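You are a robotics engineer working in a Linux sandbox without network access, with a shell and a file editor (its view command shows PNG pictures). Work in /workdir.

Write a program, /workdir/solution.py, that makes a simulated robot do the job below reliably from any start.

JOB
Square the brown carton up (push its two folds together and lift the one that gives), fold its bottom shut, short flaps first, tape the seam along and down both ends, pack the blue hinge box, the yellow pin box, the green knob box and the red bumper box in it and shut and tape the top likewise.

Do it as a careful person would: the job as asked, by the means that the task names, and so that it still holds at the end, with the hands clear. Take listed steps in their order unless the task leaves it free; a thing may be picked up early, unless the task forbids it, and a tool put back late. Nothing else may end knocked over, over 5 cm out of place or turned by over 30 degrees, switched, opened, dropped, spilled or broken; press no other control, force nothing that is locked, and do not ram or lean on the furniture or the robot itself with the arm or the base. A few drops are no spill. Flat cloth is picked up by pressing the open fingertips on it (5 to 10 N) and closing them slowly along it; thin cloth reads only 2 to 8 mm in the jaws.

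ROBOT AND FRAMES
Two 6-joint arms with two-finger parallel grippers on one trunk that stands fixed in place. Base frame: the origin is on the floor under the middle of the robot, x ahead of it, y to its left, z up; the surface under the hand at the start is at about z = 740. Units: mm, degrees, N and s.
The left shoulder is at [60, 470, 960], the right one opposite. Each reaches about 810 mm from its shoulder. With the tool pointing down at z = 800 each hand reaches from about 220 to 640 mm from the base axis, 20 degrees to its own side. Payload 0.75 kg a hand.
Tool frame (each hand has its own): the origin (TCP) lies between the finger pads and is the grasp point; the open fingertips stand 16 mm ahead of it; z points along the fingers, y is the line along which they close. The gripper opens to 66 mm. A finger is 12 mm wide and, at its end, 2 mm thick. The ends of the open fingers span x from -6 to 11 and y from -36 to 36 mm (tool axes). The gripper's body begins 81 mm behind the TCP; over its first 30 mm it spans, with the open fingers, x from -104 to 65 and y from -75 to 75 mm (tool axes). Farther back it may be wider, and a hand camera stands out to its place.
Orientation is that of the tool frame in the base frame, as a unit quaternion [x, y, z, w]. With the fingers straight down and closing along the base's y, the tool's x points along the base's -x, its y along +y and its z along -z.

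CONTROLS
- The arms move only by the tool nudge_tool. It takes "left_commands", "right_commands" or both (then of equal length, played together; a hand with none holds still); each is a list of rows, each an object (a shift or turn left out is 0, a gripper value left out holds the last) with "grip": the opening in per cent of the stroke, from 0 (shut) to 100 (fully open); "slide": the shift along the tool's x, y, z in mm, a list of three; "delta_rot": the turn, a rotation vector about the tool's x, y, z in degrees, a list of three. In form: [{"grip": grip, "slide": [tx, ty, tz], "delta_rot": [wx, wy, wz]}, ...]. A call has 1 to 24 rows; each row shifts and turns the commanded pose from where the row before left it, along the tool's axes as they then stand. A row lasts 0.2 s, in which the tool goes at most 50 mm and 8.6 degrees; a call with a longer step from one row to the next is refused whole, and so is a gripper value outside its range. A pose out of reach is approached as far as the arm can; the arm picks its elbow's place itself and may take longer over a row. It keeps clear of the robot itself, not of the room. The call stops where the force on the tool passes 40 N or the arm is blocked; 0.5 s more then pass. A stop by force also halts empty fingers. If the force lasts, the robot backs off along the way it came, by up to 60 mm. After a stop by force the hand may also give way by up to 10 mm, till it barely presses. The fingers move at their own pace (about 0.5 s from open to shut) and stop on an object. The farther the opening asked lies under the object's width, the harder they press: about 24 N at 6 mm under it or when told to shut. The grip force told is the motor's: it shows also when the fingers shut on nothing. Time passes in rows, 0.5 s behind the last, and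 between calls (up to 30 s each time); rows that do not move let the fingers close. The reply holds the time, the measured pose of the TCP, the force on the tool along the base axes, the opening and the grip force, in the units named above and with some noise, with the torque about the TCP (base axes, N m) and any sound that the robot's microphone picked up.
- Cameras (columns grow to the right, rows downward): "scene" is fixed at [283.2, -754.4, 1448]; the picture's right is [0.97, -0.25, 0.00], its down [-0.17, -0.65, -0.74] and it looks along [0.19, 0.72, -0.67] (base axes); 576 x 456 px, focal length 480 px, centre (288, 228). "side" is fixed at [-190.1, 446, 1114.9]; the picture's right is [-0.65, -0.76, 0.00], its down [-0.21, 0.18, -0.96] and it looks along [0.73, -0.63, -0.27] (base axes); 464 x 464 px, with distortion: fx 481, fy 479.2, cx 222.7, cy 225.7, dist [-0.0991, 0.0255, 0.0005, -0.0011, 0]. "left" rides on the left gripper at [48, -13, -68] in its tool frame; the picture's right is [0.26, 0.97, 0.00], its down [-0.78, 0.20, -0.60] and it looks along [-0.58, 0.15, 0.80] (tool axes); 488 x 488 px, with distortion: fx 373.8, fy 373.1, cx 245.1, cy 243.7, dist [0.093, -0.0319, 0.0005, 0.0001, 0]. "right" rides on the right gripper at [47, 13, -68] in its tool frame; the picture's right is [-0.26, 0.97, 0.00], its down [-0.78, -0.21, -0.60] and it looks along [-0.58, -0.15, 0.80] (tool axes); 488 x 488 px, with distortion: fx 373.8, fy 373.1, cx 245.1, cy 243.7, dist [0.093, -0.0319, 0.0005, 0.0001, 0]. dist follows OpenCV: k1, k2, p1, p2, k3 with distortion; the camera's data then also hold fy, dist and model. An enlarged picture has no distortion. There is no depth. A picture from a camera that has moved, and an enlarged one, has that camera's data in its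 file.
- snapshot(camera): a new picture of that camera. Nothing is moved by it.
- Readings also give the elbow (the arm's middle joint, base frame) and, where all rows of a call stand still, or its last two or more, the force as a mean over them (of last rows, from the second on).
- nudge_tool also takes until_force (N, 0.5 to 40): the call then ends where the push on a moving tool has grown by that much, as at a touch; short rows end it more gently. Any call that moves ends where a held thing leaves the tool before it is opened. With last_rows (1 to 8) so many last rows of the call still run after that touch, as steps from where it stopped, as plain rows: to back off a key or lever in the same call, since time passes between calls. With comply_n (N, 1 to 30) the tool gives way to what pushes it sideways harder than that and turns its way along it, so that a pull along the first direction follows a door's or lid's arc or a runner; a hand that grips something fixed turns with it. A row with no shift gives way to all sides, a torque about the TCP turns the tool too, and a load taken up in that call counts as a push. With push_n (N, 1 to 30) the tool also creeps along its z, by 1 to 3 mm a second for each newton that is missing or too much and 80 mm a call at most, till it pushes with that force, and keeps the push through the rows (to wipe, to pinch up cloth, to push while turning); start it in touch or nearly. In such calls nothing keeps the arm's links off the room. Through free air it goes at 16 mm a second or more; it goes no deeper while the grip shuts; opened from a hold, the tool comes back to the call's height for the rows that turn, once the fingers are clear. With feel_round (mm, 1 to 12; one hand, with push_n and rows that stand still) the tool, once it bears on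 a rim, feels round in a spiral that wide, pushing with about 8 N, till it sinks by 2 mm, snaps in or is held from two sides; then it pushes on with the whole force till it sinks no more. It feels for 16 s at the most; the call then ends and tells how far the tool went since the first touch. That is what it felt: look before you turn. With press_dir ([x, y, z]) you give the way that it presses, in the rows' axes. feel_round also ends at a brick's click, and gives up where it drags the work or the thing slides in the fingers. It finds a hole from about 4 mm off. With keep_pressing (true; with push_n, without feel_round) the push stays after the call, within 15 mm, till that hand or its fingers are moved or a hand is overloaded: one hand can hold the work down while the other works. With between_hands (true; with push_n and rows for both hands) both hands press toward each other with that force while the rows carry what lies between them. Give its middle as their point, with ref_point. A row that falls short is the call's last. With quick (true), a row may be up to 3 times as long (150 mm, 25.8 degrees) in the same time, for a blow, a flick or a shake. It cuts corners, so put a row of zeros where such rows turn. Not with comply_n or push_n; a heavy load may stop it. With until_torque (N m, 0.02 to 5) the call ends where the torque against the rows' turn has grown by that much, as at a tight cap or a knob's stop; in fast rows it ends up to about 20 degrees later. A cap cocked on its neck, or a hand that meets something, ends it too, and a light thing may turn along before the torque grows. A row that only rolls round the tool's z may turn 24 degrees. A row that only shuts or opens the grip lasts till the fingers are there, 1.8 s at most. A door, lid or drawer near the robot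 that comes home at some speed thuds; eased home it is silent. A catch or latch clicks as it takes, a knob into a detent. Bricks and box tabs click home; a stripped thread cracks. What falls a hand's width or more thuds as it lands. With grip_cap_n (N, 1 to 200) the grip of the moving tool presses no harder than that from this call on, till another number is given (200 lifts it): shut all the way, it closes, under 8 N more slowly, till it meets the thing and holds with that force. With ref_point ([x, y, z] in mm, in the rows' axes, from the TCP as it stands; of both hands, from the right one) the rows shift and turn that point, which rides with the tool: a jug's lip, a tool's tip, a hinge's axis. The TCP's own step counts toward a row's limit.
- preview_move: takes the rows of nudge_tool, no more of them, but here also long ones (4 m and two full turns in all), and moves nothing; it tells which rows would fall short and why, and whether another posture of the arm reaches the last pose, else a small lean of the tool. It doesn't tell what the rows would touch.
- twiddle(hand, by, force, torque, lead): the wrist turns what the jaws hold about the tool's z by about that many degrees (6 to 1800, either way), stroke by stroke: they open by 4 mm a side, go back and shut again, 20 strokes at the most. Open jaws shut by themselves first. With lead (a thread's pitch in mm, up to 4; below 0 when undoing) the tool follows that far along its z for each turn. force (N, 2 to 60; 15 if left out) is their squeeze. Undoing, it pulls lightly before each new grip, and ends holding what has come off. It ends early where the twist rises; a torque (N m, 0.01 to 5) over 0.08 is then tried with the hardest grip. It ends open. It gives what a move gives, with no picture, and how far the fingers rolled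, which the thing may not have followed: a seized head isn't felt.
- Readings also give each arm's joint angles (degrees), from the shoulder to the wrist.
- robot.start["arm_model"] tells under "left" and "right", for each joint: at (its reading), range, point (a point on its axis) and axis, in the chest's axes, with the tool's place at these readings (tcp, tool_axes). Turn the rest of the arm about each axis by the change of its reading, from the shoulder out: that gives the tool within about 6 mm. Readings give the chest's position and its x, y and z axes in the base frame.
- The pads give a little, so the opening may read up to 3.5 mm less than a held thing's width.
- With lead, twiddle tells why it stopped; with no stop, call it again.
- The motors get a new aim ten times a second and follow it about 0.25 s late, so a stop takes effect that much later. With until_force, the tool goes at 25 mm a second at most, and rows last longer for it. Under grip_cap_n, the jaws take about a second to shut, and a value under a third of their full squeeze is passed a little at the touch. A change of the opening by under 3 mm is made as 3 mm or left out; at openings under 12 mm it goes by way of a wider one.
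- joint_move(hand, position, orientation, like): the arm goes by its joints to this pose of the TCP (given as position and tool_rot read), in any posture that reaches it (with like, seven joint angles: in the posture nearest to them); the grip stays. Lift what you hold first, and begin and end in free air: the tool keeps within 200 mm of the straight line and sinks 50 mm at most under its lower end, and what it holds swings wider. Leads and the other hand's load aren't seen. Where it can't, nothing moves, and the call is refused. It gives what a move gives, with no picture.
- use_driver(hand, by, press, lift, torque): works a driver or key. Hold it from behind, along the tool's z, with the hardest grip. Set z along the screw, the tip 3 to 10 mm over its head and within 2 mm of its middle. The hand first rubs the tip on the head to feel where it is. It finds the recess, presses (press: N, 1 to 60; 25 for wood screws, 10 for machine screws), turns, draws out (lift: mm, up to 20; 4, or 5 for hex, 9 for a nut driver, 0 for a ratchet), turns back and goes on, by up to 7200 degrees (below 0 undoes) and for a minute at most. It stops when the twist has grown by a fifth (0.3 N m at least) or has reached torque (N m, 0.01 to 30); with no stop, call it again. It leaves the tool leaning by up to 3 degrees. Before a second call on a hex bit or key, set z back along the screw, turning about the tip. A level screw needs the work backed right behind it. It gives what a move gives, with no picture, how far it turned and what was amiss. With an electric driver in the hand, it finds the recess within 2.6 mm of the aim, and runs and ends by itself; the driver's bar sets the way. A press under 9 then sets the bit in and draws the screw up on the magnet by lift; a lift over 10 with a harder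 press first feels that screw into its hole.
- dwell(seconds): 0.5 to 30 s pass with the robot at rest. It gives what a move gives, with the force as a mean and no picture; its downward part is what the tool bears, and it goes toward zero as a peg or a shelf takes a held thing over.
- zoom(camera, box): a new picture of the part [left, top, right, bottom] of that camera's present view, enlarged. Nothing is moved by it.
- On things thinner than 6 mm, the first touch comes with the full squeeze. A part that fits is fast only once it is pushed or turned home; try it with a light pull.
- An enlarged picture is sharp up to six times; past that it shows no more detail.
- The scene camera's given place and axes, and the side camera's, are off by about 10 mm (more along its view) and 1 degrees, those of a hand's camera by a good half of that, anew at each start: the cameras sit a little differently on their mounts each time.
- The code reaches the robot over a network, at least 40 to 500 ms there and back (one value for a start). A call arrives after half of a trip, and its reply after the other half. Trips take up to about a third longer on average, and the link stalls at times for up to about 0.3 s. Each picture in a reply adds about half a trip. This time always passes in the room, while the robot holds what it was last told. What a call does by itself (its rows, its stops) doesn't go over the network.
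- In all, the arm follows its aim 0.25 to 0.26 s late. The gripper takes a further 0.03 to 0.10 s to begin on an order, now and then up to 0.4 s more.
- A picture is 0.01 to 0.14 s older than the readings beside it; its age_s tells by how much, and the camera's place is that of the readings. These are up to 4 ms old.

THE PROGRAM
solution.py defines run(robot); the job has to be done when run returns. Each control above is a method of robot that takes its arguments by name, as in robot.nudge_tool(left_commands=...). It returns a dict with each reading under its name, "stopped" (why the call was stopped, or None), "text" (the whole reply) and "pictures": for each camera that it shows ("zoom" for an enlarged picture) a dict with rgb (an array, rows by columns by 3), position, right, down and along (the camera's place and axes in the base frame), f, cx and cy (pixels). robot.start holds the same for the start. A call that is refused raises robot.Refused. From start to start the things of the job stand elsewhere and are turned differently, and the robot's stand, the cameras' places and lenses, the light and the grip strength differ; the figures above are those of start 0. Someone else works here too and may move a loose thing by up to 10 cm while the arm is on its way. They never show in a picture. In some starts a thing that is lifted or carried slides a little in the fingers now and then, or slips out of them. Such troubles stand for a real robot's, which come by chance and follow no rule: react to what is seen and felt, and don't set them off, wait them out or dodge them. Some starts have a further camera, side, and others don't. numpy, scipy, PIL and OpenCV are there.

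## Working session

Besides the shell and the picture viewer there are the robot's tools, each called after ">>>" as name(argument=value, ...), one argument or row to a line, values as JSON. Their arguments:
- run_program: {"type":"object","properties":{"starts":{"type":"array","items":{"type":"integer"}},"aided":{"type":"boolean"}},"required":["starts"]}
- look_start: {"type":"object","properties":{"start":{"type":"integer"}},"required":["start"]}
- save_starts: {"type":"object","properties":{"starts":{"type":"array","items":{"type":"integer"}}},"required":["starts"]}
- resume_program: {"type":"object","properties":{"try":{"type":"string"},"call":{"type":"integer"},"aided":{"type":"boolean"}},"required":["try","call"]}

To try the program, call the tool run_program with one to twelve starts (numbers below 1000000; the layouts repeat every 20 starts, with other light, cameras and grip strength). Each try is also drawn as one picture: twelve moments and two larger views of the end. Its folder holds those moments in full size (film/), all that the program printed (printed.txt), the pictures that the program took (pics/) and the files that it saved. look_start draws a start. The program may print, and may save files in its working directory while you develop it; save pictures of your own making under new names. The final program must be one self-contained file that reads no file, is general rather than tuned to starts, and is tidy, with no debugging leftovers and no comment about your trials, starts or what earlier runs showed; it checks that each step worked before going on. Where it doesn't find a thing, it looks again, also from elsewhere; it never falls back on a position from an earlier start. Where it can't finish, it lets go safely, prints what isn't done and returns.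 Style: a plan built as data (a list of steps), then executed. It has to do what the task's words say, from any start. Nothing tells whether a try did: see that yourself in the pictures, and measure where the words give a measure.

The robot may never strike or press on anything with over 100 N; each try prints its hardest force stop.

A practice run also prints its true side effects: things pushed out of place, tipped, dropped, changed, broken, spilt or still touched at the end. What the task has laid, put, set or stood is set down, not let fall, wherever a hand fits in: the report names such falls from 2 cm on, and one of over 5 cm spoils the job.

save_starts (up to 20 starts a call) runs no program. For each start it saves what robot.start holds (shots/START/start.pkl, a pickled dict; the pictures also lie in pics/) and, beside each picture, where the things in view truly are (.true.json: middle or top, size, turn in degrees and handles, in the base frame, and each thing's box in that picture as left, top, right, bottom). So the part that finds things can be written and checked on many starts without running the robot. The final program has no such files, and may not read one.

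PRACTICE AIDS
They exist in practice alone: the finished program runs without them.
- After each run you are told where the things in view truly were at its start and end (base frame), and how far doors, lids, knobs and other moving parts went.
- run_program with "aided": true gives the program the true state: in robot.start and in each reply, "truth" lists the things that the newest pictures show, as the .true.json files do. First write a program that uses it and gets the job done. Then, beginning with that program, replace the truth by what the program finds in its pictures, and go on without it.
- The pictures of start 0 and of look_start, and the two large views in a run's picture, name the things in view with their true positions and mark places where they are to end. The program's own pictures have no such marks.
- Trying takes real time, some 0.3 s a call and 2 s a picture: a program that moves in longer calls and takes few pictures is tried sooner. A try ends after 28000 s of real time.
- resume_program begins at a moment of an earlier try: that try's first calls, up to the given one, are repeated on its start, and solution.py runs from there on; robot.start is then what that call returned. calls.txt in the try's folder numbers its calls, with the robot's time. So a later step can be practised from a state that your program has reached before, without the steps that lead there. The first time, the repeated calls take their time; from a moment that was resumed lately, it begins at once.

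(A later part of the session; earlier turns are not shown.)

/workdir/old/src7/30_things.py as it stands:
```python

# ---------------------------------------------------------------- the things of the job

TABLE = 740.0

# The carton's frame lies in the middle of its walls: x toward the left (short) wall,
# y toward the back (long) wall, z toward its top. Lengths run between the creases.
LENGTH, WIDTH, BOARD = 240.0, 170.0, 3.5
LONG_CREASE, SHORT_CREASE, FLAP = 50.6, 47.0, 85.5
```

```bash
cd /workdir; cat src/00_head.py src/10_arm.py
```

```text
"""Erect a flat carton, tape its bottom, pack four boxes and tape its top.

Lengths are in mm and angles in degrees, in the robot's base frame.
"""
from copy import copy
from functools import cached_property
from itertools import product

import cv2
import numpy as np
from scipy.ndimage import gaussian_filter1d, map_coordinates
from scipy.optimize import least_squares
from scipy.spatial.distance import cdist
from scipy.spatial.transform import Rotation

HANDS = ("left", "right")
OTHER = {"left": "right", "right": "left"}
SIDE = {"left": 1, "right": -1}
X, Y, Z = np.eye(3)


class Failed(Exception):
    """A step did not work out."""


# ---------------------------------------------------------------- geometry

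def vec(*v):
    return np.array(v, float)


def norm(v):
    return float(np.linalg.norm(v))


def unit(v):
    v = np.asarray(v, float)
    return v / np.linalg.norm(v, axis=-1, keepdims=True)


def sin(a):
    return np.sin(np.radians(a))


def cos(a):
    return np.cos(np.radians(a))


def atan2(y, x):
    return np.degrees(np.arctan2(y, x))


def wrap(a, period=360.0):
    return (a + period / 2) % period - period / 2


def rx(a):
    c, s = cos(a), sin(a)
    return np.array([[1, 0, 0], [0, c, -s], [0, s, c]])


def ry(a):
    c, s = cos(a), sin(a)
    return np.array([[c, 0, s], [0, 1, 0], [-s, 0, c]])


def rz(a):
    c, s = cos(a), sin(a)
    return np.array([[c, -s, 0], [s, c, 0], [0, 0, 1]])


def turn(rotvec):
    return cv2.Rodrigues(np.radians(np.asarray(rotvec, float)))[0]


def turn_of(matrix):
    return np.degrees(Rotation.from_matrix(matrix).as_rotvec())


def axes(z, y=None, x=None):
    """Axes with this z, and y (or x) as near as can be to the one given."""
    z = unit(z)
    x = unit(np.cross(y, z) if x is None else x - z * (z @ x))
    return np.column_stack([x, np.cross(z, x), z])


class Pose:
    """A rigid frame; `pose @ other` chains frames, `pose(points)` maps points.

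    As a goal for a hand it may also carry the force (N) that the hand is to exert there.
    """
    force = np.zeros(3)

    def __init__(self, p=(0, 0, 0), R=None):
        self.p = np.array(p, float)
        self.R = np.eye(3) if R is None else np.array(R, float)

    def __matmul__(self, other):
        return Pose(self(other.p), self.R @ other.R)

    def __call__(self, points):
        return np.asarray(points, float) @ self.R.T + self.p

    def __add__(self, shift):
        return Pose(self.p + shift, self.R)

    def __sub__(self, shift):
        return Pose(self.p - shift, self.R)

    def inv(self):
        return Pose(-self.R.T @ self.p, self.R.T)

    def pushing(self, force):
        pose = Pose(self.p, self.R)
        pose.force = np.asarray(force, float)
        return pose

    def back(self, distance):
        return self + -distance * self.R[:, 2]

    def turned(self, rotvec, about):
        R = turn(rotvec)
        return Pose(about + R @ (self.p - about), R @ self.R)

    def toward(self, other, share):
        return Pose(self.p + share * (other.p - self.p),
                    self.R @ turn(share * turn_of(self.R.T @ other.R))
                    ).pushing(self.force + share * (other.force - self.force))

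    def gap(self, other):
        return norm(other.p - self.p), norm(turn_of(self.R.T @ other.R))

    @property
    def yaw(self):
        return atan2(self.R[1, 0], self.R[0, 0])


def placed(x, y, z, yaw=0.0, roll=0.0):
    return Pose((x, y, z), rz(yaw) @ rx(roll))


def small_pose(six):
    return Pose(six[:3], turn(six[3:6]))


# ---------------------------------------------------------------- the robot

class Arm:
    """Kinematics of one arm, with the corrections that calibration finds.

    Joint angles are kept in the right arm's sense; the left arm mirrors them.
    """
    UPPER = vec(59.55, 0, 300)
    FORE, HAND = 300.0, 199.7
    LOW = vec(-175, -104, 2, -175, -105, -175)
    HIGH = vec(175, 70, 178, 175, 126, 175)
    STIFFNESS = vec(1350, 4500, 3800, 800, 1600, 250)   # N mm for each degree
    BODY = np.array([(0, -48, -89, 34), (0, 0, -89, 34), (0, 48, -89, 34), (46, -14, -80, 25), (46, 14, -80, 25),
                     (-74, 0, -140, 36), (0, 0, -130, 45), (0, 0, -170, 38)])   # balls: x, y, z, radius
    FRICTION = vec(0.26, 0.6, 0.43, 0.17, 0.13, 0.32)   # degrees that a joint stops short

    def __init__(self, name, start):
        self.name = name
        self.mirror = vec(-1, 1, 1, -1, 1, -1) if name == "left" else np.ones(6)
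        self.shoulder = vec(*start["arm_model"][name]["point"][1]) + np.round(start["chest position"])
        self.zero = np.zeros(6)
        self.mount = Pose()
        self.given_camera = self.read_pose(start).inv() @ picture_pose(start["pictures"][name])

    def read_pose(self, reply):
        return Pose(reply[self.name + "_position"],
                    Rotation.from_quat(reply[self.name + "_tool_rot"]).as_matrix())

    def read_joints(self, reply):
        coarse = np.delete(reply[self.name + "_joint angles"], 2) * self.mirror
        fine = self.joints(self.read_pose(reply), coarse)
        return coarse if fine is None or np.abs(fine - coarse).max() > 1 else fine

    def links(self, q):
        """Elbow, wrist and tool pose at these joint angles."""
        upper = rz(q[0]) @ ry(q[1])
        fore = upper @ ry(q[2])
        elbow = self.shoulder + upper @ self.UPPER
        wrist = elbow + self.FORE * fore[:, 2]
        R = fore @ rz(q[3]) @ ry(q[4]) @ rz(q[5])
        return elbow, wrist, Pose(wrist + self.HAND * R[:, 2], R)

    def tool(self, q):
        return self.links(q)[2]

    def balls(self, postures, width, held):
        """Centres (for each posture) and radii of balls that fill the arm, its hand and what it holds."""
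        q = np.atleast_2d(postures)
        upper = Rotation.from_euler("ZY", q[:, :2], degrees=True)
        fore = Rotation.from_euler("ZY", np.c_[q[:, 0], q[:, 1] + q[:, 2]], degrees=True)
        R = (fore * Rotation.from_euler("ZYZ", q[:, 3:], degrees=True)).as_matrix()
        elbow = self.shoulder + upper.apply(self.UPPER)
        wrist = elbow + fore.apply(self.FORE * Z)
        fingers = [(3, s * (width / 2 + 1 + 0.22 * d), 16 - d, 5 + 0.3 * d) for s in (1, -1) for d in (5, 22, 45, 70)]
        own = np.vstack([fingers, self.BODY, *held])
        hand = wrist[:, None] + np.einsum("nij,mj->nmi", R, own[:, :3] + self.HAND * Z)
        forearm = np.linspace(wrist, elbow, 7, axis=1)
        return np.concatenate([hand, forearm], 1), np.r_[own[:, 3], [36] * 7]

    def give(self, q, force, at=None):
        """How far the soft joints have to be aimed past q to exert a force, at the TCP or at a point."""
        elbow, wrist, tool = self.links(q)
        across = rz(q[0]) @ Y
        fore = rz(q[0]) @ ry(q[1] + q[2])
        shafts = [Z, across, across, fore[:, 2], fore @ rz(q[3]) @ Y, tool.R[:, 2]]
        levers = (tool.p if at is None else at) - np.array([self.shoulder] * 2 + [elbow] + [wrist] * 3)
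        return (np.cross(shafts, levers) @ force) / self.STIFFNESS

    def sag(self, q):
        """How far the joints have to be aimed past q to carry the arm itself."""
        elbow, _, tool = self.links(q)
        return self.give(q, 12 * Z, elbow) * (0, 1, 0, 0, 0, 0) + self.give(q, 6.2 * Z, tool.back(120).p)

    def joints(self, pose, near=None):
        """Joint angles that give this tool pose, or None if it is too far."""
        w = pose.p - self.HAND * pose.R[:, 2] - self.shoulder
        r, d, a = np.hypot(w[0], w[1]), norm(w), norm(self.UPPER)
        c = (a * a + d * d - self.FORE ** 2) / (2 * a * d)
        if abs(c) > 1:
            return None
        upper = atan2(r, w[2]) - np.degrees(np.arccos(c))
        fore = atan2(r - a * sin(upper), w[2] - a * cos(upper)) % 360
        waist, lift = atan2(w[1], w[0]), upper - atan2(self.UPPER[0], self.UPPER[2])
        M = (rz(waist) @ ry(fore)).T @ pose.R
        bend = np.degrees(np.arccos(np.clip(M[2, 2], -1, 1)))
        both = [vec(waist, lift, fore - lift, atan2(s * M[1, 2], s * M[0, 2]), s * bend,
                    atan2(s * M[2, 1], -s * M[2, 0])) for s in (1, -1)]
        if near is None:
            return both[0]
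        return near + min((wrap(q - near) for q in both), key=lambda dq: np.abs(dq).sum())

    def ways(self, poses):
        """For both postures of the wrist: the margin left on a way through these poses, and the first angles."""
        first = self.joints(poses[0])
        if first is None:
            return [(-99.0, None)]
        ways = []
        for start in (wrap(first), wrap(first * (1, 1, 1, 1, -1, 1) + (0, 0, 0, 180, 0, 180))):
            q, room = start, self.margin(start)
            for a, b in zip(poses, poses[1:]):
                for share in np.linspace(0, 1, 2 + int(a.gap(b)[1] / 8 + a.gap(b)[0] / 50))[1:]:
                    q = self.joints(a.toward(b, share), q)
                    room = min(room, self.margin(q))
            ways.append((room, start))
        return ways

    def room(self, poses):
        return max(room for room, _ in self.ways(poses))

    def posture(self, poses, near):
        """Joint angles for the first of these poses from which the arm can go through them all."""
        ways = [(min(room, 8) - np.abs(q - near).sum() / 200, q) for room, q in self.ways(poses) if room > 1.5]
        if not ways:
            raise Failed(f"the {self.name} hand cannot reach {poses[0].p.round()}")
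        return max(ways, key=lambda way: way[0])[1]

    def margin(self, q):
        """Degrees left to the nearest joint limit, for true joint angles."""
        if q is None:
            return -99.0
        return min((q - self.zero - self.LOW).min(), (self.HIGH - q + self.zero).min())

    @property
    def camera(self):
        """The hand camera's true pose in the tool frame."""
        return self.mount @ self.given_camera


def picture_pose(picture):
    R = np.column_stack([picture["right"], picture["down"], picture["along"]])
    return Pose(picture["position"], Rotation.from_matrix(R).as_matrix())


class View:
    """A picture together with the pose and the lens of its camera."""

    def __init__(self, picture, camera):
        self.camera = camera
        self.rgb = picture["rgb"]
        self.given = self.pose = picture_pose(picture)
        self.focal = vec(picture["f"], picture.get("fy", picture["f"]))
        self.centre = vec(picture["cx"], picture["cy"])
        self.dist = np.array(picture.get("dist", np.zeros(5)), float)
        self.joints = None   # as read, of the camera's arm
        self.robot = None    # centres and radii of balls that fill what shows of the robot

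    def pixels(self, points, pose=None):
        """Where points show; those behind or far beside the camera land far outside."""
        local = (pose or self.pose).inv()(points)
        xy = local[..., :2] / np.maximum(local[..., 2:], 1e-3)
        r2 = np.minimum((xy ** 2).sum(-1, keepdims=True), 1.5)
        xy = xy * (1 + self.dist[0] * r2 + self.dist[1] * r2 ** 2)
        return np.clip(xy * self.focal + self.centre - 0.5, -1e4, 1e4)

    def local_rays(self, pixels):
        xy = seen = (np.asarray(pixels, float) + 0.5 - self.centre) / self.focal
        for _ in range(6):
            r2 = (xy ** 2).sum(-1, keepdims=True)
            xy = seen / (1 + self.dist[0] * r2 + self.dist[1] * r2 ** 2)
        return unit(np.concatenate([xy, np.ones_like(xy[..., :1])], -1))

    def on_level(self, pixels, z):
        """The points at height z that show at these pixels."""
        rays = self.local_rays(pixels) @ self.pose.R.T
        return self.pose.p + rays * (z - self.pose.p[2]) / np.minimum(rays[..., 2:], -1e-3)

    def inside(self, pixels, border=3):
        size = vec(*self.rgb.shape[1::-1])
        return ((pixels >= border) & (pixels <= size - 1 - border)).all(-1)


class Rig:
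    """Moves the two arms in true (calibrated) coordinates and takes their pictures.

    The joints are soft, so each command is aimed off by what friction, sag and
    the wanted force will take away.
    """
    STROKE = 66.0
    PARKED = {"left": vec(-15, -25, 115, 0, 85, -15), "right": vec(15, -25, 115, 0, 85, 15)}

    def __init__(self, robot):
        self.robot = robot
        self.reply = robot.start
        self.arms = {h: Arm(h, robot.start) for h in HANDS}
        self.sent, self.aim, self.push, self.trend, self.trim, self.load = {}, {}, {}, {}, {}, {}
        self.held = {hand: [] for hand in HANDS}   # balls in the tool frame
        self.point = {hand: np.zeros(3) for hand in HANDS}   # where in the tool frame forces act
        self.blocks = {}                           # the things to keep clear of, by name
        for hand in HANDS:
            self.load[hand] = (0.0, np.zeros(3))
            self.take_over(hand)

    def take_over(self, hand):
        """The robot has dropped its command and holds the measured pose."""
        self.sent[hand] = self.arms[hand].read_pose(self.reply)
        self.aim[hand] = self.arms[hand].read_joints(self.reply)
        self.push[hand], self.trend[hand], self.trim[hand] = np.zeros(3), np.zeros(6), np.zeros(6)

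    def joints(self, hand):
        return self.arms[hand].read_joints(self.reply) + self.arms[hand].zero

    def pose(self, hand):
        return self.arms[hand].tool(self.joints(hand))

    def aimed(self, hand):
        return self.arms[hand].tool(self.aim[hand] + self.arms[hand].zero).pushing(self.push[hand])

    def width(self, hand):
        return self.reply[hand + "_gripper_width"]

    def call(self, control, **arguments):
        self.reply = getattr(self.robot, control)(**arguments)
        return self.reply

    def wait(self, seconds=0.5):
        self.call("dwell", seconds=seconds)

    def grip(self, hand, width, **options):
        """Set the opening in mm; returns the opening that the fingers came to."""
        rows = [{"grip": float(np.clip(100 * width / self.STROKE, 0, 100))}]
        self.call("nudge_tool", **{hand + "_commands": rows}, **options)
        if self.reply["stopped"]:
            self.take_over(hand)
        return self.width(hand)

    def command(self, hand, q, force):
        """The pose to send so that the arm comes to these true joint angles."""
        arm, (weight, middle) = self.arms[hand], self.load[hand]
        read = q - arm.zero
        self.trend[hand] = np.clip(self.trend[hand] + (read - self.aim[hand]) / 0.2, -1, 1)
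        self.aim[hand], self.push[hand] = read, force
        return arm.tool(read + arm.FRICTION * self.trend[hand] + self.trim[hand] + arm.sag(q)
                        + arm.give(q, force, arm.tool(q)(self.point[hand]))
                        + arm.give(q, weight * Z, arm.tool(q)(middle)))

    def play(self, tracks, **options):
        """Run equally long lists of (true joint angles, force); True if not stopped."""
        rows = {h: [] for h in tracks}
        for points in zip(*tracks.values()):
            goals = {h: self.command(h, *point) for h, point in zip(tracks, points)}
            count = max(1, int(np.ceil(max(np.divide(self.sent[h].gap(goals[h]), (48, 8.3)).max() for h in goals))))
            for hand, goal in goals.items():
                for left in range(count, 0, -1):
                    pose = self.sent[hand].toward(goal, 1 / left)
                    step, self.sent[hand] = self.sent[hand].inv() @ pose, pose
                    rows[hand].append({"slide": step.p.tolist(), "delta_rot": turn_of(step.R).tolist()})
        for first in range(0, len(rows[hand]), 24):
            self.call("nudge_tool", **{h + "_commands": r[first:first + 24] for h, r in rows.items()}, **options)
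            if self.reply["stopped"]:
                for hand in tracks:
                    self.take_over(hand)
                return False
        return True

    def tracks(self, paths, step=35.0, swing=7.0):
        """Joint angles and forces along straight lines through equally many poses for each hand."""
        here = {h: self.aimed(h) for h in paths}
        tracks = {h: [(self.aim[h] + self.arms[h].zero, None)] for h in paths}
        for goals in zip(*paths.values()):
            gaps = np.array([(*here[h].gap(goal), norm(goal.force - here[h].force)) for h, goal in zip(paths, goals)])
            done, stride = 0.0, 1 / max(1, np.ceil((gaps / (step, swing, step)).max()))
            while done < 0.9999:
                for share in np.minimum(1, done + stride / 2 ** np.arange(6)):
                    poses = {h: here[h].toward(goal, share) for h, goal in zip(paths, goals)}
                    joints = {h: self.arms[h].joints(poses[h], tracks[h][-1][0]) for h in paths}
                    for hand, q in joints.items():
                        if self.arms[hand].margin(q) < 1.5:
                            raise Failed(f"the {hand} hand cannot reach {poses[hand].p.round()}")
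                    if all(np.abs(q - tracks[h][-1][0]).max() < 11 for h, q in joints.items()):
                        break
                for hand in paths:
                    tracks[hand].append((joints[hand], poses[hand].force))
                done = share
            here = dict(zip(paths, goals))
        return {h: track[1:] for h, track in tracks.items()}

    def move_both(self, paths, step=35.0, swing=7.0, **options):
        return self.play(self.tracks(paths, step, swing), **options)

    def move(self, hand, *poses, **options):
        return self.move_both({hand: poses}, **options)

    def swing(self, goals, step=38.0):
        """Go to these true joint angles (a set for each hand), straight in joint space."""
        starts = {h: self.aim[h] + self.arms[h].zero for h in goals}
        count = 1
        for hand, goal in goals.items():
            self.trim[hand] = np.zeros(6)
            poses = [self.arms[hand].tool(q) for q in np.linspace(starts[hand], goal, 13)]
            gaps = np.array([a.gap(b) for a, b in zip(poses, poses[1:])])
            count = max(count, int(np.ceil(12 * (gaps / (step, step / 5)).max())))
        return self.play({h: [(q, np.zeros(3)) for q in np.linspace(starts[h], goal, count + 1)[1:]]
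                          for h, goal in goals.items()})

    def solids(self, but=()):
        return [solid for name, thing in self.blocks.items() if name not in but for solid in thing.solids()]

    def balls(self, hand):
        centres, radii = self.arms[hand].balls(self.joints(hand), self.width(hand), self.held[hand])
        return centres[0], radii

    def clearance(self, hand, postures, but=()):
        """For each posture, how near the arm comes to a block or to the other arm."""
        centres, radii = self.arms[hand].balls(postures, self.width(hand), self.held[hand])
        theirs, sizes = self.balls(OTHER[hand])
        gaps = [(cdist(centres.reshape(-1, 3), theirs) - sizes).min(1).reshape(len(centres), -1)]
        for pose, half in self.solids(but):
            beyond = np.abs(pose.inv()(centres)) - half
            gaps.append(np.linalg.norm(np.maximum(beyond, 0), axis=-1) + np.minimum(beyond.max(-1), 0))
        return (np.min(gaps, 0) - radii).min(1)

    def route(self, hand, goal, room=30.0):
        """Postures to swing through so that the arm gets to the goal clear of everything."""
        arm, weights = self.arms[hand], vec(7, 7, 5, 2.5, 3.5, 1.5)
        ends = np.array([self.aim[hand] + arm.zero, goal])
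        near = self.clearance(hand, ends) - 2

        def length(*postures):
            return np.linalg.norm(np.diff(postures, axis=0) * weights, axis=1).sum()

        def free(a, b):
            postures = np.linspace(a, b, 2 + int(length(a, b) / 15))
            away = np.linalg.norm((postures[:, None] - ends) * weights, axis=-1)
            return (self.clearance(hand, postures) >= np.minimum(room, (near + 0.12 * away).min(1))).all()

        if free(*ends):
            return [goal]
        random, reached, routes = np.random.default_rng(0), ([], []), []
        for i in range(900):
            middle = ends[0] + random.uniform() * (ends[1] - ends[0])
            via = np.clip(middle + random.normal(size=6) * (50 + i / 3) / weights,
                          arm.LOW + arm.zero + 5, arm.HIGH + arm.zero - 5)
            linked = [free(end, via) for end in ends]
            if all(linked):
                routes.append([via, goal])
            elif any(linked):
                side = linked.index(True)
                reached[side].append(via)
                for other in sorted(reached[1 - side], key=lambda q: length(q, via))[:2]:
                    if free(via, other):
                        routes.append([other, via, goal] if side else [via, other, goal])
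            if len(routes) >= 12:
                break
        if not routes:
            raise Failed(f"the {hand} arm finds no free way")
        return min(routes, key=lambda vias: length(ends[0], *vias))

    def ease(self, hand, poses, but=()):
        """The least of the degrees left to the joints on a way, and the millimetres of room where it starts."""
        return max(room if q is None else min(room, self.clearance(hand, q, but)[0])
                   for room, q in self.arms[hand].ways(poses))

    def travel(self, hand, *poses, step=38.0):
        """Go through free air to the first of these poses, in a posture that suits them all."""
        self.go(hand, self.arms[hand].posture(poses, self.joints(hand)), step)

    def go(self, hand, goal, step=38.0):
        for _ in range(3):
            if all(self.swing({hand: q}, step) for q in self.route(hand, goal)):
                shift, twist = self.pose(hand).gap(self.aimed(hand))
                if shift > 18 or twist > 6 or np.abs(self.joints(hand) - goal).max() > 30:
                    self.jump(hand, goal)
                return
        raise Failed(f"the {hand} arm is held up on its way")

    def parked(self, hand):
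        return norm(self.joints(hand) - self.PARKED[hand]) < 10

    def park(self, *hands):
        for hand in hands:
            self.go(hand, self.PARKED[hand])

    def jump(self, hand, q):
        """Let the robot find its own way to these true joint angles; the command is then known exactly."""
        arm = self.arms[hand]
        pose = arm.tool(q - arm.zero)
        self.call("joint_move", hand=hand, position=pose.p.tolist(),
                  orientation=Rotation.from_matrix(pose.R).as_quat().tolist(),
                  like=np.insert((q - arm.zero) * arm.mirror, 2, 0).tolist())
        self.take_over(hand)
        if not self.reply["stopped"]:
            self.sent[hand], self.aim[hand] = pose, q - arm.zero

    def settle(self, hands, within=1.0, tries=4):
        """In free air, aim off by what the joints still fall short."""
        for _ in range(tries):
            off = [h for h in hands if max(self.pose(h).gap(self.aimed(h))) > within]
            if not off:
                return
            for hand in off:
                miss = self.aim[hand] - self.arms[hand].read_joints(self.reply)
                self.trim[hand] = self.trim[hand] + 0.8 * miss
                self.trend[hand] = np.clip(self.trend[hand] + miss / 0.4, -1, 1)
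            self.move_both({h: [self.aimed(h)] for h in off})

    def look(self, hand):
        view = View(self.robot.snapshot(camera=hand)["pictures"][hand], hand)
        arm = self.arms[hand]
        view.joints = arm.read_joints(self.reply)
        view.robot = [np.concatenate([own[:8], other]) for own, other in zip(self.balls(hand), self.balls(OTHER[hand]))]
        view.pose = self.true_camera(view, arm.zero, arm.mount)
        return view

    def true_camera(self, view, zero, mount):
        arm = self.arms[view.camera]
        return arm.tool(view.joints + zero) @ mount @ arm.tool(view.joints).inv() @ view.given
```

```bash
cd /workdir; cat src/30_things.py src/35_fit.py
```

```text
# ---------------------------------------------------------------- the things of the job

TABLE = 740.0
BOARD = TABLE + 9   # the top of the board that the boxes wait on


def cuboid(low, high):
    """A solid as (its middle, its half sizes), from two corners."""
    return Pose((vec(*low) + high) / 2), (vec(*high) - low) / 2


def ring(centre, radius, count):
    """The sides of a polygon that stands for a level circle."""
    points = np.array([centre + rz(a) @ X * radius * (1 + 3.3 / count ** 2) for a in np.linspace(0, 360, count + 1)])
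    return np.stack([points[:-1], points[1:]], 1)


class Thing:
    """Something that is made of cuboids."""
    name = tint = None
    turns = range(0, 360, 8)   # in which it is sought when it is lost
    plain = 0.15               # how well it must fit a picture to count as seen

    def __init__(self, pose, *parts):
        self.pose, self.parts = pose, parts

    def solids(self):
        """The room that it takes."""
        return [(self.pose @ middle, half) for middle, half in self.parts]

    def body(self):
        """The cuboids that show in a picture."""
        return self.solids()

    def lines(self):
        return edges(self.body())

    def spots(self):
        """Points at which it shows its tint."""
        return np.vstack([pose(half * list(product((-0.6, 0, 0.6), (-0.6, 0, 0.6), [1]))) for pose, half in self.body()])

    def spread(self):
        """By about how much a fit may change it, in the terms of `moved`."""
        return vec(10, 10, 2.5, 0.4, 0.4, 5)

    def hinges(self):
        return []

    def moved(self, change):
        """A copy, shifted and turned about its origin by so much along the base's axes."""
        thing = copy(self)
        thing.pose = Pose(self.pose.p + change[:3], turn(change[3:6]) @ self.pose.R)
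        return thing


class Carton(Thing):
    """The carton's walls and flaps.

    Its frame lies in the middle of the walls: z toward the end that is worked on,
    x toward the left (short) wall, y toward the near (long) wall.
    """
    SIDES = LEFT, NEAR, RIGHT, FAR = range(4)
    HALF_LENGTH, HALF_WIDTH, CARD = 120.0, 85.0, 3.5   # the first two to the walls' inner faces
    LONG_CREASE, SHORT_CREASE, FLAP = 50.6, 47.0, 85.5
    END = HALF_LENGTH + CARD            # outer face of a short wall
    FLANK = HALF_WIDTH + CARD           # outer face of a long wall
    LID = LONG_CREASE + CARD / 2        # outer face of a shut end
    FLOOR = -SHORT_CREASE + CARD / 2    # inner face of the shut lower end
    RIM = LONG_CREASE + FLAP            # edge of an unfolded long flap
    FLAT = 88.0                         # the skew of the flat carton
    name, tint, turns, plain = "carton", "brown", range(-48, 49, 6), 0.125

    def __init__(self, pose, skew=0.0, upper=(0, 0, 0, 0), lower=0.0):
        super().__init__(pose)
        self.skew = skew
        self.upper, self.lower = vec(*upper), lower   # how far the flaps are folded in

    def solids(self):
        short = (self.HALF_LENGTH * X, rz(-self.skew) @ X, self.HALF_WIDTH, self.SHORT_CREASE)
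        long = (self.HALF_WIDTH * rz(-self.skew) @ Y, Y, self.HALF_LENGTH, self.LONG_CREASE)
        solids = []
        for (middle, out, half, crease), sign, upper in zip((short, long) * 2, (1, 1, -1, -1), self.upper):
            wall = self.pose @ Pose(sign * (middle + out * self.CARD / 2), axes(Z, y=sign * out))
            solids.append((wall, vec(half, self.CARD / 2, crease)))
            for end, angle in ((wall, upper), (wall @ Pose(R=ry(180)), self.lower)):
                solids.append((end @ Pose(crease * Z, rx(angle)) @ Pose(self.FLAP / 2 * Z),
                               vec(half - 3, self.CARD / 2, self.FLAP / 2)))
        return solids

    def spots(self):
        return np.array([pose.p for pose, _ in self.solids()])

    @property
    def lying(self):
        return self.pose.R[2, 1] < -0.7

    def rest(self):
        """Take the small tilts out that a fit leaves, and set it on the table."""
        self.skew = self.FLAT if self.skew > 84 else self.skew
        self.upper = np.where(self.upper > 10, self.upper, 0)
        height = self.CARD + self.HALF_WIDTH * cos(self.skew) if self.lying else self.LID if self.lower else self.RIM
        self.pose = placed(*self.pose.p[:2], TABLE + height, self.pose.yaw, -90 * self.lying)

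    def hinges(self):
        """By their places in a change; a taped end keeps it square."""
        return ([] if self.lower or self.upper.max() > 10 else [6]) + ([] if self.lying else [7, 9, 8, 10])

    def bent(self, hinge):
        now, angles = np.r_[self.skew, self.upper][hinge - 6], range(-30, 90, 2) if hinge == 6 else range(0, 94, 3)
        return [self.moved((angle - now) * (np.arange(11) == hinge)) for angle in angles]

    def spread(self):
        return np.r_[super().spread(), 0.6 if self.skew > 80 else 2, np.where(self.upper > 10, 4, 1)]

    def moved(self, change):
        """The change may go on with that of the skew and those of the upper flaps."""
        carton = super().moved(change)
        if len(change) > 6:
            carton.skew, carton.upper = self.skew + change[6], self.upper + change[7:]
            if self.lying:   # the wall that it lies on stays where it is
                carton.pose = carton.pose @ Pose(self.HALF_WIDTH * (rz(-self.skew) - rz(-carton.skew)) @ Y)
        return carton


class Gun(Thing):
    """The tape gun; in its frame x runs along the handle to the head and z is up as it lies."""
    HEIGHT = 29.0
    ROLLER, ROLLER_RADIUS = vec(141.5, -48.5, 0), 12.0
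    HUB = vec(37.5, 11.3, 22)   # the middle of the roll's upper face
    name, tint = "tape gun", "red"
    WEIGHT, BALANCE = 3.5, vec(30, 0, 0)
    HANDLE_WIDTH = 22.0
    BALLS = np.array([(36, 13.5, 0, 62), (143.5, -46.5, 0, 30), (95, -25, 0, 40),
                      (-100, -15, 0, 25), (-140, -15, 0, 25)])
    GRASP = Pose((-42, -15, 0), axes(vec(1, 0, -1), x=Z))   # the tool's pose on the handle

    def __init__(self, pose):
        super().__init__(pose, cuboid((-153, -27, -29), (-18, -2, 15)), cuboid((-18, -63, -29), (155, 68, 29)))

    def rest(self):
        self.pose = placed(*self.pose.p[:2], TABLE + self.HEIGHT, self.pose.yaw)

    def body(self):
        middle, half = cuboid((-151, -25.5, -14), (-22.5, -4.5, 13))
        return [(self.pose @ middle, half)]

    def lines(self):
        rings = [ring(self.HUB, 37, 12), ring(self.HUB, 53.7, 16), ring(self.ROLLER + 23 * Z, 12, 6)]
        return np.vstack([super().lines(), self.pose(np.vstack(rings))])

    def spots(self):
        return self.pose([*ring(self.HUB, 24, 4)[:, 0], *[(x, -15, 5) for x in (-135, -100, -70, -40)]])


class Box(Thing):
    """One of the boxes to pack; its frame lies in the middle of its underside, x along its length."""
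    turns = range(0, 180, 10)

    def __init__(self, name, size, seat):
        self.name, self.size, self.tint = name, vec(*size), name.split()[0]
        self.seat = seat   # its place on the carton's floor
        super().__init__(Pose(BOARD * Z), (Pose(size[2] / 2 * Z), self.size / 2))

    def spread(self):
        return vec(8, 8, 4, 0.4, 0.4, 6)

    def rest(self):
        x, y, z = self.pose.p
        self.pose = placed(x, y, min((TABLE, BOARD), key=lambda level: abs(level - z)), self.pose.yaw)


BOXES = [("blue hinge box", (95, 50, 40), (30, -32)),
         ("yellow pin box", (70, 45, 30), (-62, 32)),
         ("green knob box", (80, 45, 40), (28, 32)),
         ("red bumper box", (70, 45, 25), (-62, -32))]

FURNITURE = {"table": Thing(Pose(), cuboid((255, -900, 0), (1100, 400, TABLE))),
             "stand": Thing(Pose(), cuboid((-400, -330, 0), (185, 330, 840)))}


# ---------------------------------------------------------------- fitting shapes to pictures

CORNERS = np.array(list(product((-1, 1), repeat=3)))
# Colours, as the logarithms of red to green and of green to blue.
TINTS = {"brown": (0.24, 0.42), "grey": (0.02, 0.0), "red": (0.68, 0.14), "yellow": (0.24, 1.1),
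         "green": (-0.25, 0.27), "blue": (-0.25, -0.18), "tape": (0.45, 0.76)}
EDGES = [(i, j) for j in range(8) for i in range(j) if np.abs(CORNERS[i] - CORNERS[j]).sum() == 2]


def corners(solids):
    return np.vstack([pose(half * CORNERS) for pose, half in solids])


def edges(solids):
    return corners(solids).reshape(-1, 8, 3)[:, EDGES].reshape(-1, 2, 3)


def behind(eye, points, solids):
    """Which of the points a cuboid hides from the eye."""
    hidden = np.zeros(len(points), bool)
    for pose, half in solids:
        start, ways = pose.inv()(eye), (points - eye) @ pose.R + 1e-9
        a, b = (-half - start) / ways, (half - start) / ways
        enter, leave = np.minimum(a, b).max(1), np.maximum(a, b).min(1)
        hidden |= (enter < leave) & (leave > 0) & (enter < 1 - 1.5 / np.linalg.norm(ways, axis=1))
    return hidden


def behind_balls(eye, points, centres, radii):
    ways, length = unit(points - eye), np.linalg.norm(points - eye, axis=1, keepdims=True)
    along = np.clip(ways @ (centres - eye).T, 0, length)
    return (np.linalg.norm(eye + along[..., None] * ways[:, None] - centres, axis=-1) < radii).any(1)


def strength(step):
    """From 0 to 1, how plainly a step of the three colour channels shows an edge."""
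    size = np.linalg.norm(step, axis=-1)
    return size / (size + 0.07)


def on_lines(lines, shares):
    return lines[:, :1] + shares[..., None] * (lines[:, 1:] - lines[:, :1])


def normals_of(pixels):
    return unit(pixels[..., -1, :] - pixels[..., 0, :] + 1e-9)[..., ::-1] * (1, -1)


class Picture:
    """A view made ready for fitting things to it."""
    BEARINGS = 12   # of the edges that the coarse search tells apart

    def __init__(self, view):
        self.view, self.eye = view, view.pose.p
        red, green, blue = cv2.split(np.log(cv2.GaussianBlur(view.rgb.astype(np.float32), (0, 0), 0.8) + 14))
        self.colours = np.dstack([(red + green + blue) / 3, 2 * (red - green), green - blue])
        self.tints = np.argmin([np.hypot(red - green - a, green - blue - b) for a, b in TINTS.values()], axis=0)

    def shows(self, points, solids=()):
        return (self.view.inside(self.view.pixels(points)) & ~behind(self.eye, points, solids)
                & ~behind_balls(self.eye, points, *self.view.robot))

    def painted(self, points, tint):
        """Whether the picture has this tint where the points show."""
        pixels = self.view.pixels(points)
        inside = self.view.inside(pixels)
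        columns, rows = np.moveaxis((pixels * inside[..., None]).round().astype(int), -1, 0)
        return inside & (self.tints[rows, columns] == list(TINTS).index(tint))

    def pieces(self, thing, length=26):
        """A thing's lines, cut into pieces of so many pixels: the number of each one's line, and shares along it."""
        lines = thing.lines()
        ends = self.view.pixels(lines)
        counts = np.clip(np.round(np.linalg.norm(ends[:, 1] - ends[:, 0], axis=-1) / length + 0.2), 0, 20).astype(int)
        line = np.repeat(np.arange(len(lines)), counts)
        before = np.arange(len(line)) - np.searchsorted(line, line)
        return line, (before[:, None] + np.linspace(0.06, 0.94, 8)) / counts[line, None]

    def shown_pieces(self, thing):
        line, shares = self.pieces(thing)
        shown = self.shows(on_lines(thing.lines()[line], shares[:, [0, 3, 7]]).reshape(-1, 3), thing.body())
        return line[shown.reshape(-1, 3).all(1)], shares[shown.reshape(-1, 3).all(1)]

    def profiles(self, pixels, reach):
        """For each piece, how much an edge stands out at each half pixel to its side."""
        offsets, normals = np.arange(-reach - 8, reach + 8.1, 0.5), normals_of(pixels)[:, None, None]
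        sides = [cv2.remap(self.colours, np.float32(pixels[:, None] + (offsets[:, None, None] + side) * normals
                                                    ).reshape(len(pixels), -1, 2),
                           None, cv2.INTER_LINEAR, borderMode=cv2.BORDER_REPLICATE) for side in (1, -1)]
        plain = strength((sides[0] - sides[1]).reshape(len(pixels), len(offsets), -1, 3).mean(2))
        gain = gaussian_filter1d(plain, reach / 4, axis=1) - gaussian_filter1d(plain, 12 + reach, axis=1)
        return gain * (np.abs(offsets) <= reach)

    def quality(self, thing, reach=3):
        """How well a thing's lines lie on the picture's edges; about 0.2 where it truly is."""
        line, shares = self.shown_pieces(thing)
        if len(line) < 6:
            return 0.0
        gain = self.profiles(self.view.pixels(on_lines(thing.lines()[line], shares)), reach)
        spots = thing.spots()[self.shows(thing.spots())]
        paint = self.painted(spots, thing.tint).sum() / (len(spots) + 0.1)
        return gain[:, gain.shape[1] // 2].sum() / (len(line) + 10) * min(1, paint / 0.35)

    def fit(self, first, reaches=(24, 12, 6, 3)):
        """The thing, moved a little so that its lines lie best on the picture's edges."""
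        spread = first.spread()
        state, random = np.zeros(len(spread)), np.random.default_rng(0)
        for reach in reaches:
            line, shares = self.shown_pieces(first.moved(state))
            if len(line) < 6:
                break
            pixels, *others = [self.view.pixels(on_lines(first.moved(state + step).lines()[line], shares))
                               for step in [0, *np.diag(spread / 50)]]
            slopes = 50 * ((others - pixels).mean(2) * normals_of(pixels)).sum(-1)
            gain, mean = self.profiles(pixels, reach), np.zeros(len(spread))
            cover = np.linalg.inv(np.eye(len(spread)) + 4 * len(spread) * slopes @ slopes.T / len(line) / reach ** 2)
            for _ in range(9):
                tries = random.multivariate_normal(mean, cover, 900)
                at = np.clip(np.round(2 * tries @ slopes) + gain.shape[1] // 2, 0, gain.shape[1] - 1).astype(int)
                scores = gain[np.arange(len(line)), at].sum(1) - 0.12 * ((tries + state / spread) ** 2).sum(1)
                best = tries[np.argsort(-scores)[:60]]
                mean, cover = best.mean(0), 0.2 * cover + np.cov(best.T)
            state = state + mean * spread
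        return first.moved(state)

    @cached_property
    def edge_maps(self):
        """At half size, for each bearing: how much an edge that faces that way stands out near each pixel."""
        small, maps = cv2.resize(self.colours, None, fx=0.5, fy=0.5, interpolation=cv2.INTER_AREA), []
        x, y = np.meshgrid(np.arange(-7, 8), np.arange(-7, 8))
        for bearing in np.arange(self.BEARINGS) * 180 / self.BEARINGS:
            across, along = x * cos(bearing) + y * sin(bearing), y * cos(bearing) - x * sin(bearing)
            kernel = across * np.exp(-across ** 2 / 1.5 - along ** 2 / 25)
            plain = cv2.dilate(strength(cv2.filter2D(small, -1, 1.5 * kernel / np.abs(kernel).sum())), np.ones((3, 3)))
            maps.append(cv2.GaussianBlur(plain, (0, 0), 1.2) - cv2.GaussianBlur(plain, (0, 0), 8))
        return np.array(maps)

    def search(self, thing, reach, turns, count=4):
        """The thing at the places on its level, within reach, where it is likeliest to be."""
        steps, found = np.arange(-reach, reach + 1, 6), []
        for angle in turns:
            shifts = np.array(list(product(steps, steps, [0])))
            turned = thing.moved(vec(0, 0, 0, 0, 0, angle))
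            paint = self.painted(turned.spots() + shifts[:, None], thing.tint).mean(1)
            shifts, paint = shifts[paint > 0.3], np.minimum(paint[paint > 0.3], 0.6)
            if not len(shifts):
                continue
            middle = shifts.mean(0)
            there = turned.moved(np.r_[middle, 0, 0, 0])
            line, shares = self.pieces(there, 36)
            points = on_lines(there.lines()[line], shares[:, 3:5])
            points = points[~behind(self.eye, points[:, 0], there.body())]
            normals = normals_of(self.view.pixels(points))
            bearings = np.round(atan2(normals[:, 1], normals[:, 0]) * self.BEARINGS / 180).astype(int) % self.BEARINGS
            pixels = self.view.pixels(points[:, 0] - middle + shifts[:, None])
            inside = self.view.inside(pixels)
            columns, rows = np.moveaxis((pixels / 2 * inside[..., None]).astype(int), -1, 0)
            scores = (self.edge_maps[bearings, rows, columns] * inside).sum(1) / (inside.sum(1) + len(points) / 3 + 1)
            found += [(scores[i] * paint[i], np.r_[shifts[i], 0, 0, angle]) for i in np.argsort(-scores * paint)[:12]]
        kept = []
        for _, six in sorted(found, key=lambda pair: -pair[0]):
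            if len(kept) < count and all(norm(six - other) > 16 for other in kept):
                kept.append(six)
        return [thing.moved(six) for six in kept]

    def locate(self, thing, reach, turns):
        """The thing where it fits the picture best; where it was expected wins a close call."""
        fits = [self.bend(self.fit(thing))] + [self.fit(start) for start in self.search(thing, reach, turns)]
        best = max(fits, key=lambda fit: self.quality(fit) + 0.01 * (fit is fits[0]))
        return self.polish(best if best is fits[0] else self.bend(best))

    def bend(self, thing):
        """Try each of the thing's hinges through its whole range."""
        for hinge in thing.hinges():
            bent = self.fit(max(thing.bent(hinge), key=lambda other: self.quality(other, 6)), (8, 3))
            if self.quality(bent) > self.quality(thing) + 0.012:
                thing = bent
        return thing

    def polish(self, thing):
        """Edges that run close together can hold a fit, so it is also tried from a little to each side."""
        starts = [thing.moved(np.r_[shift, 0, 0, 0]) for shift in (0 * X, 4 * X, -4 * X, 4 * Y, -4 * Y)]
        return max([thing] + [self.fit(start, (5, 3)) for start in starts], key=self.quality)
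```

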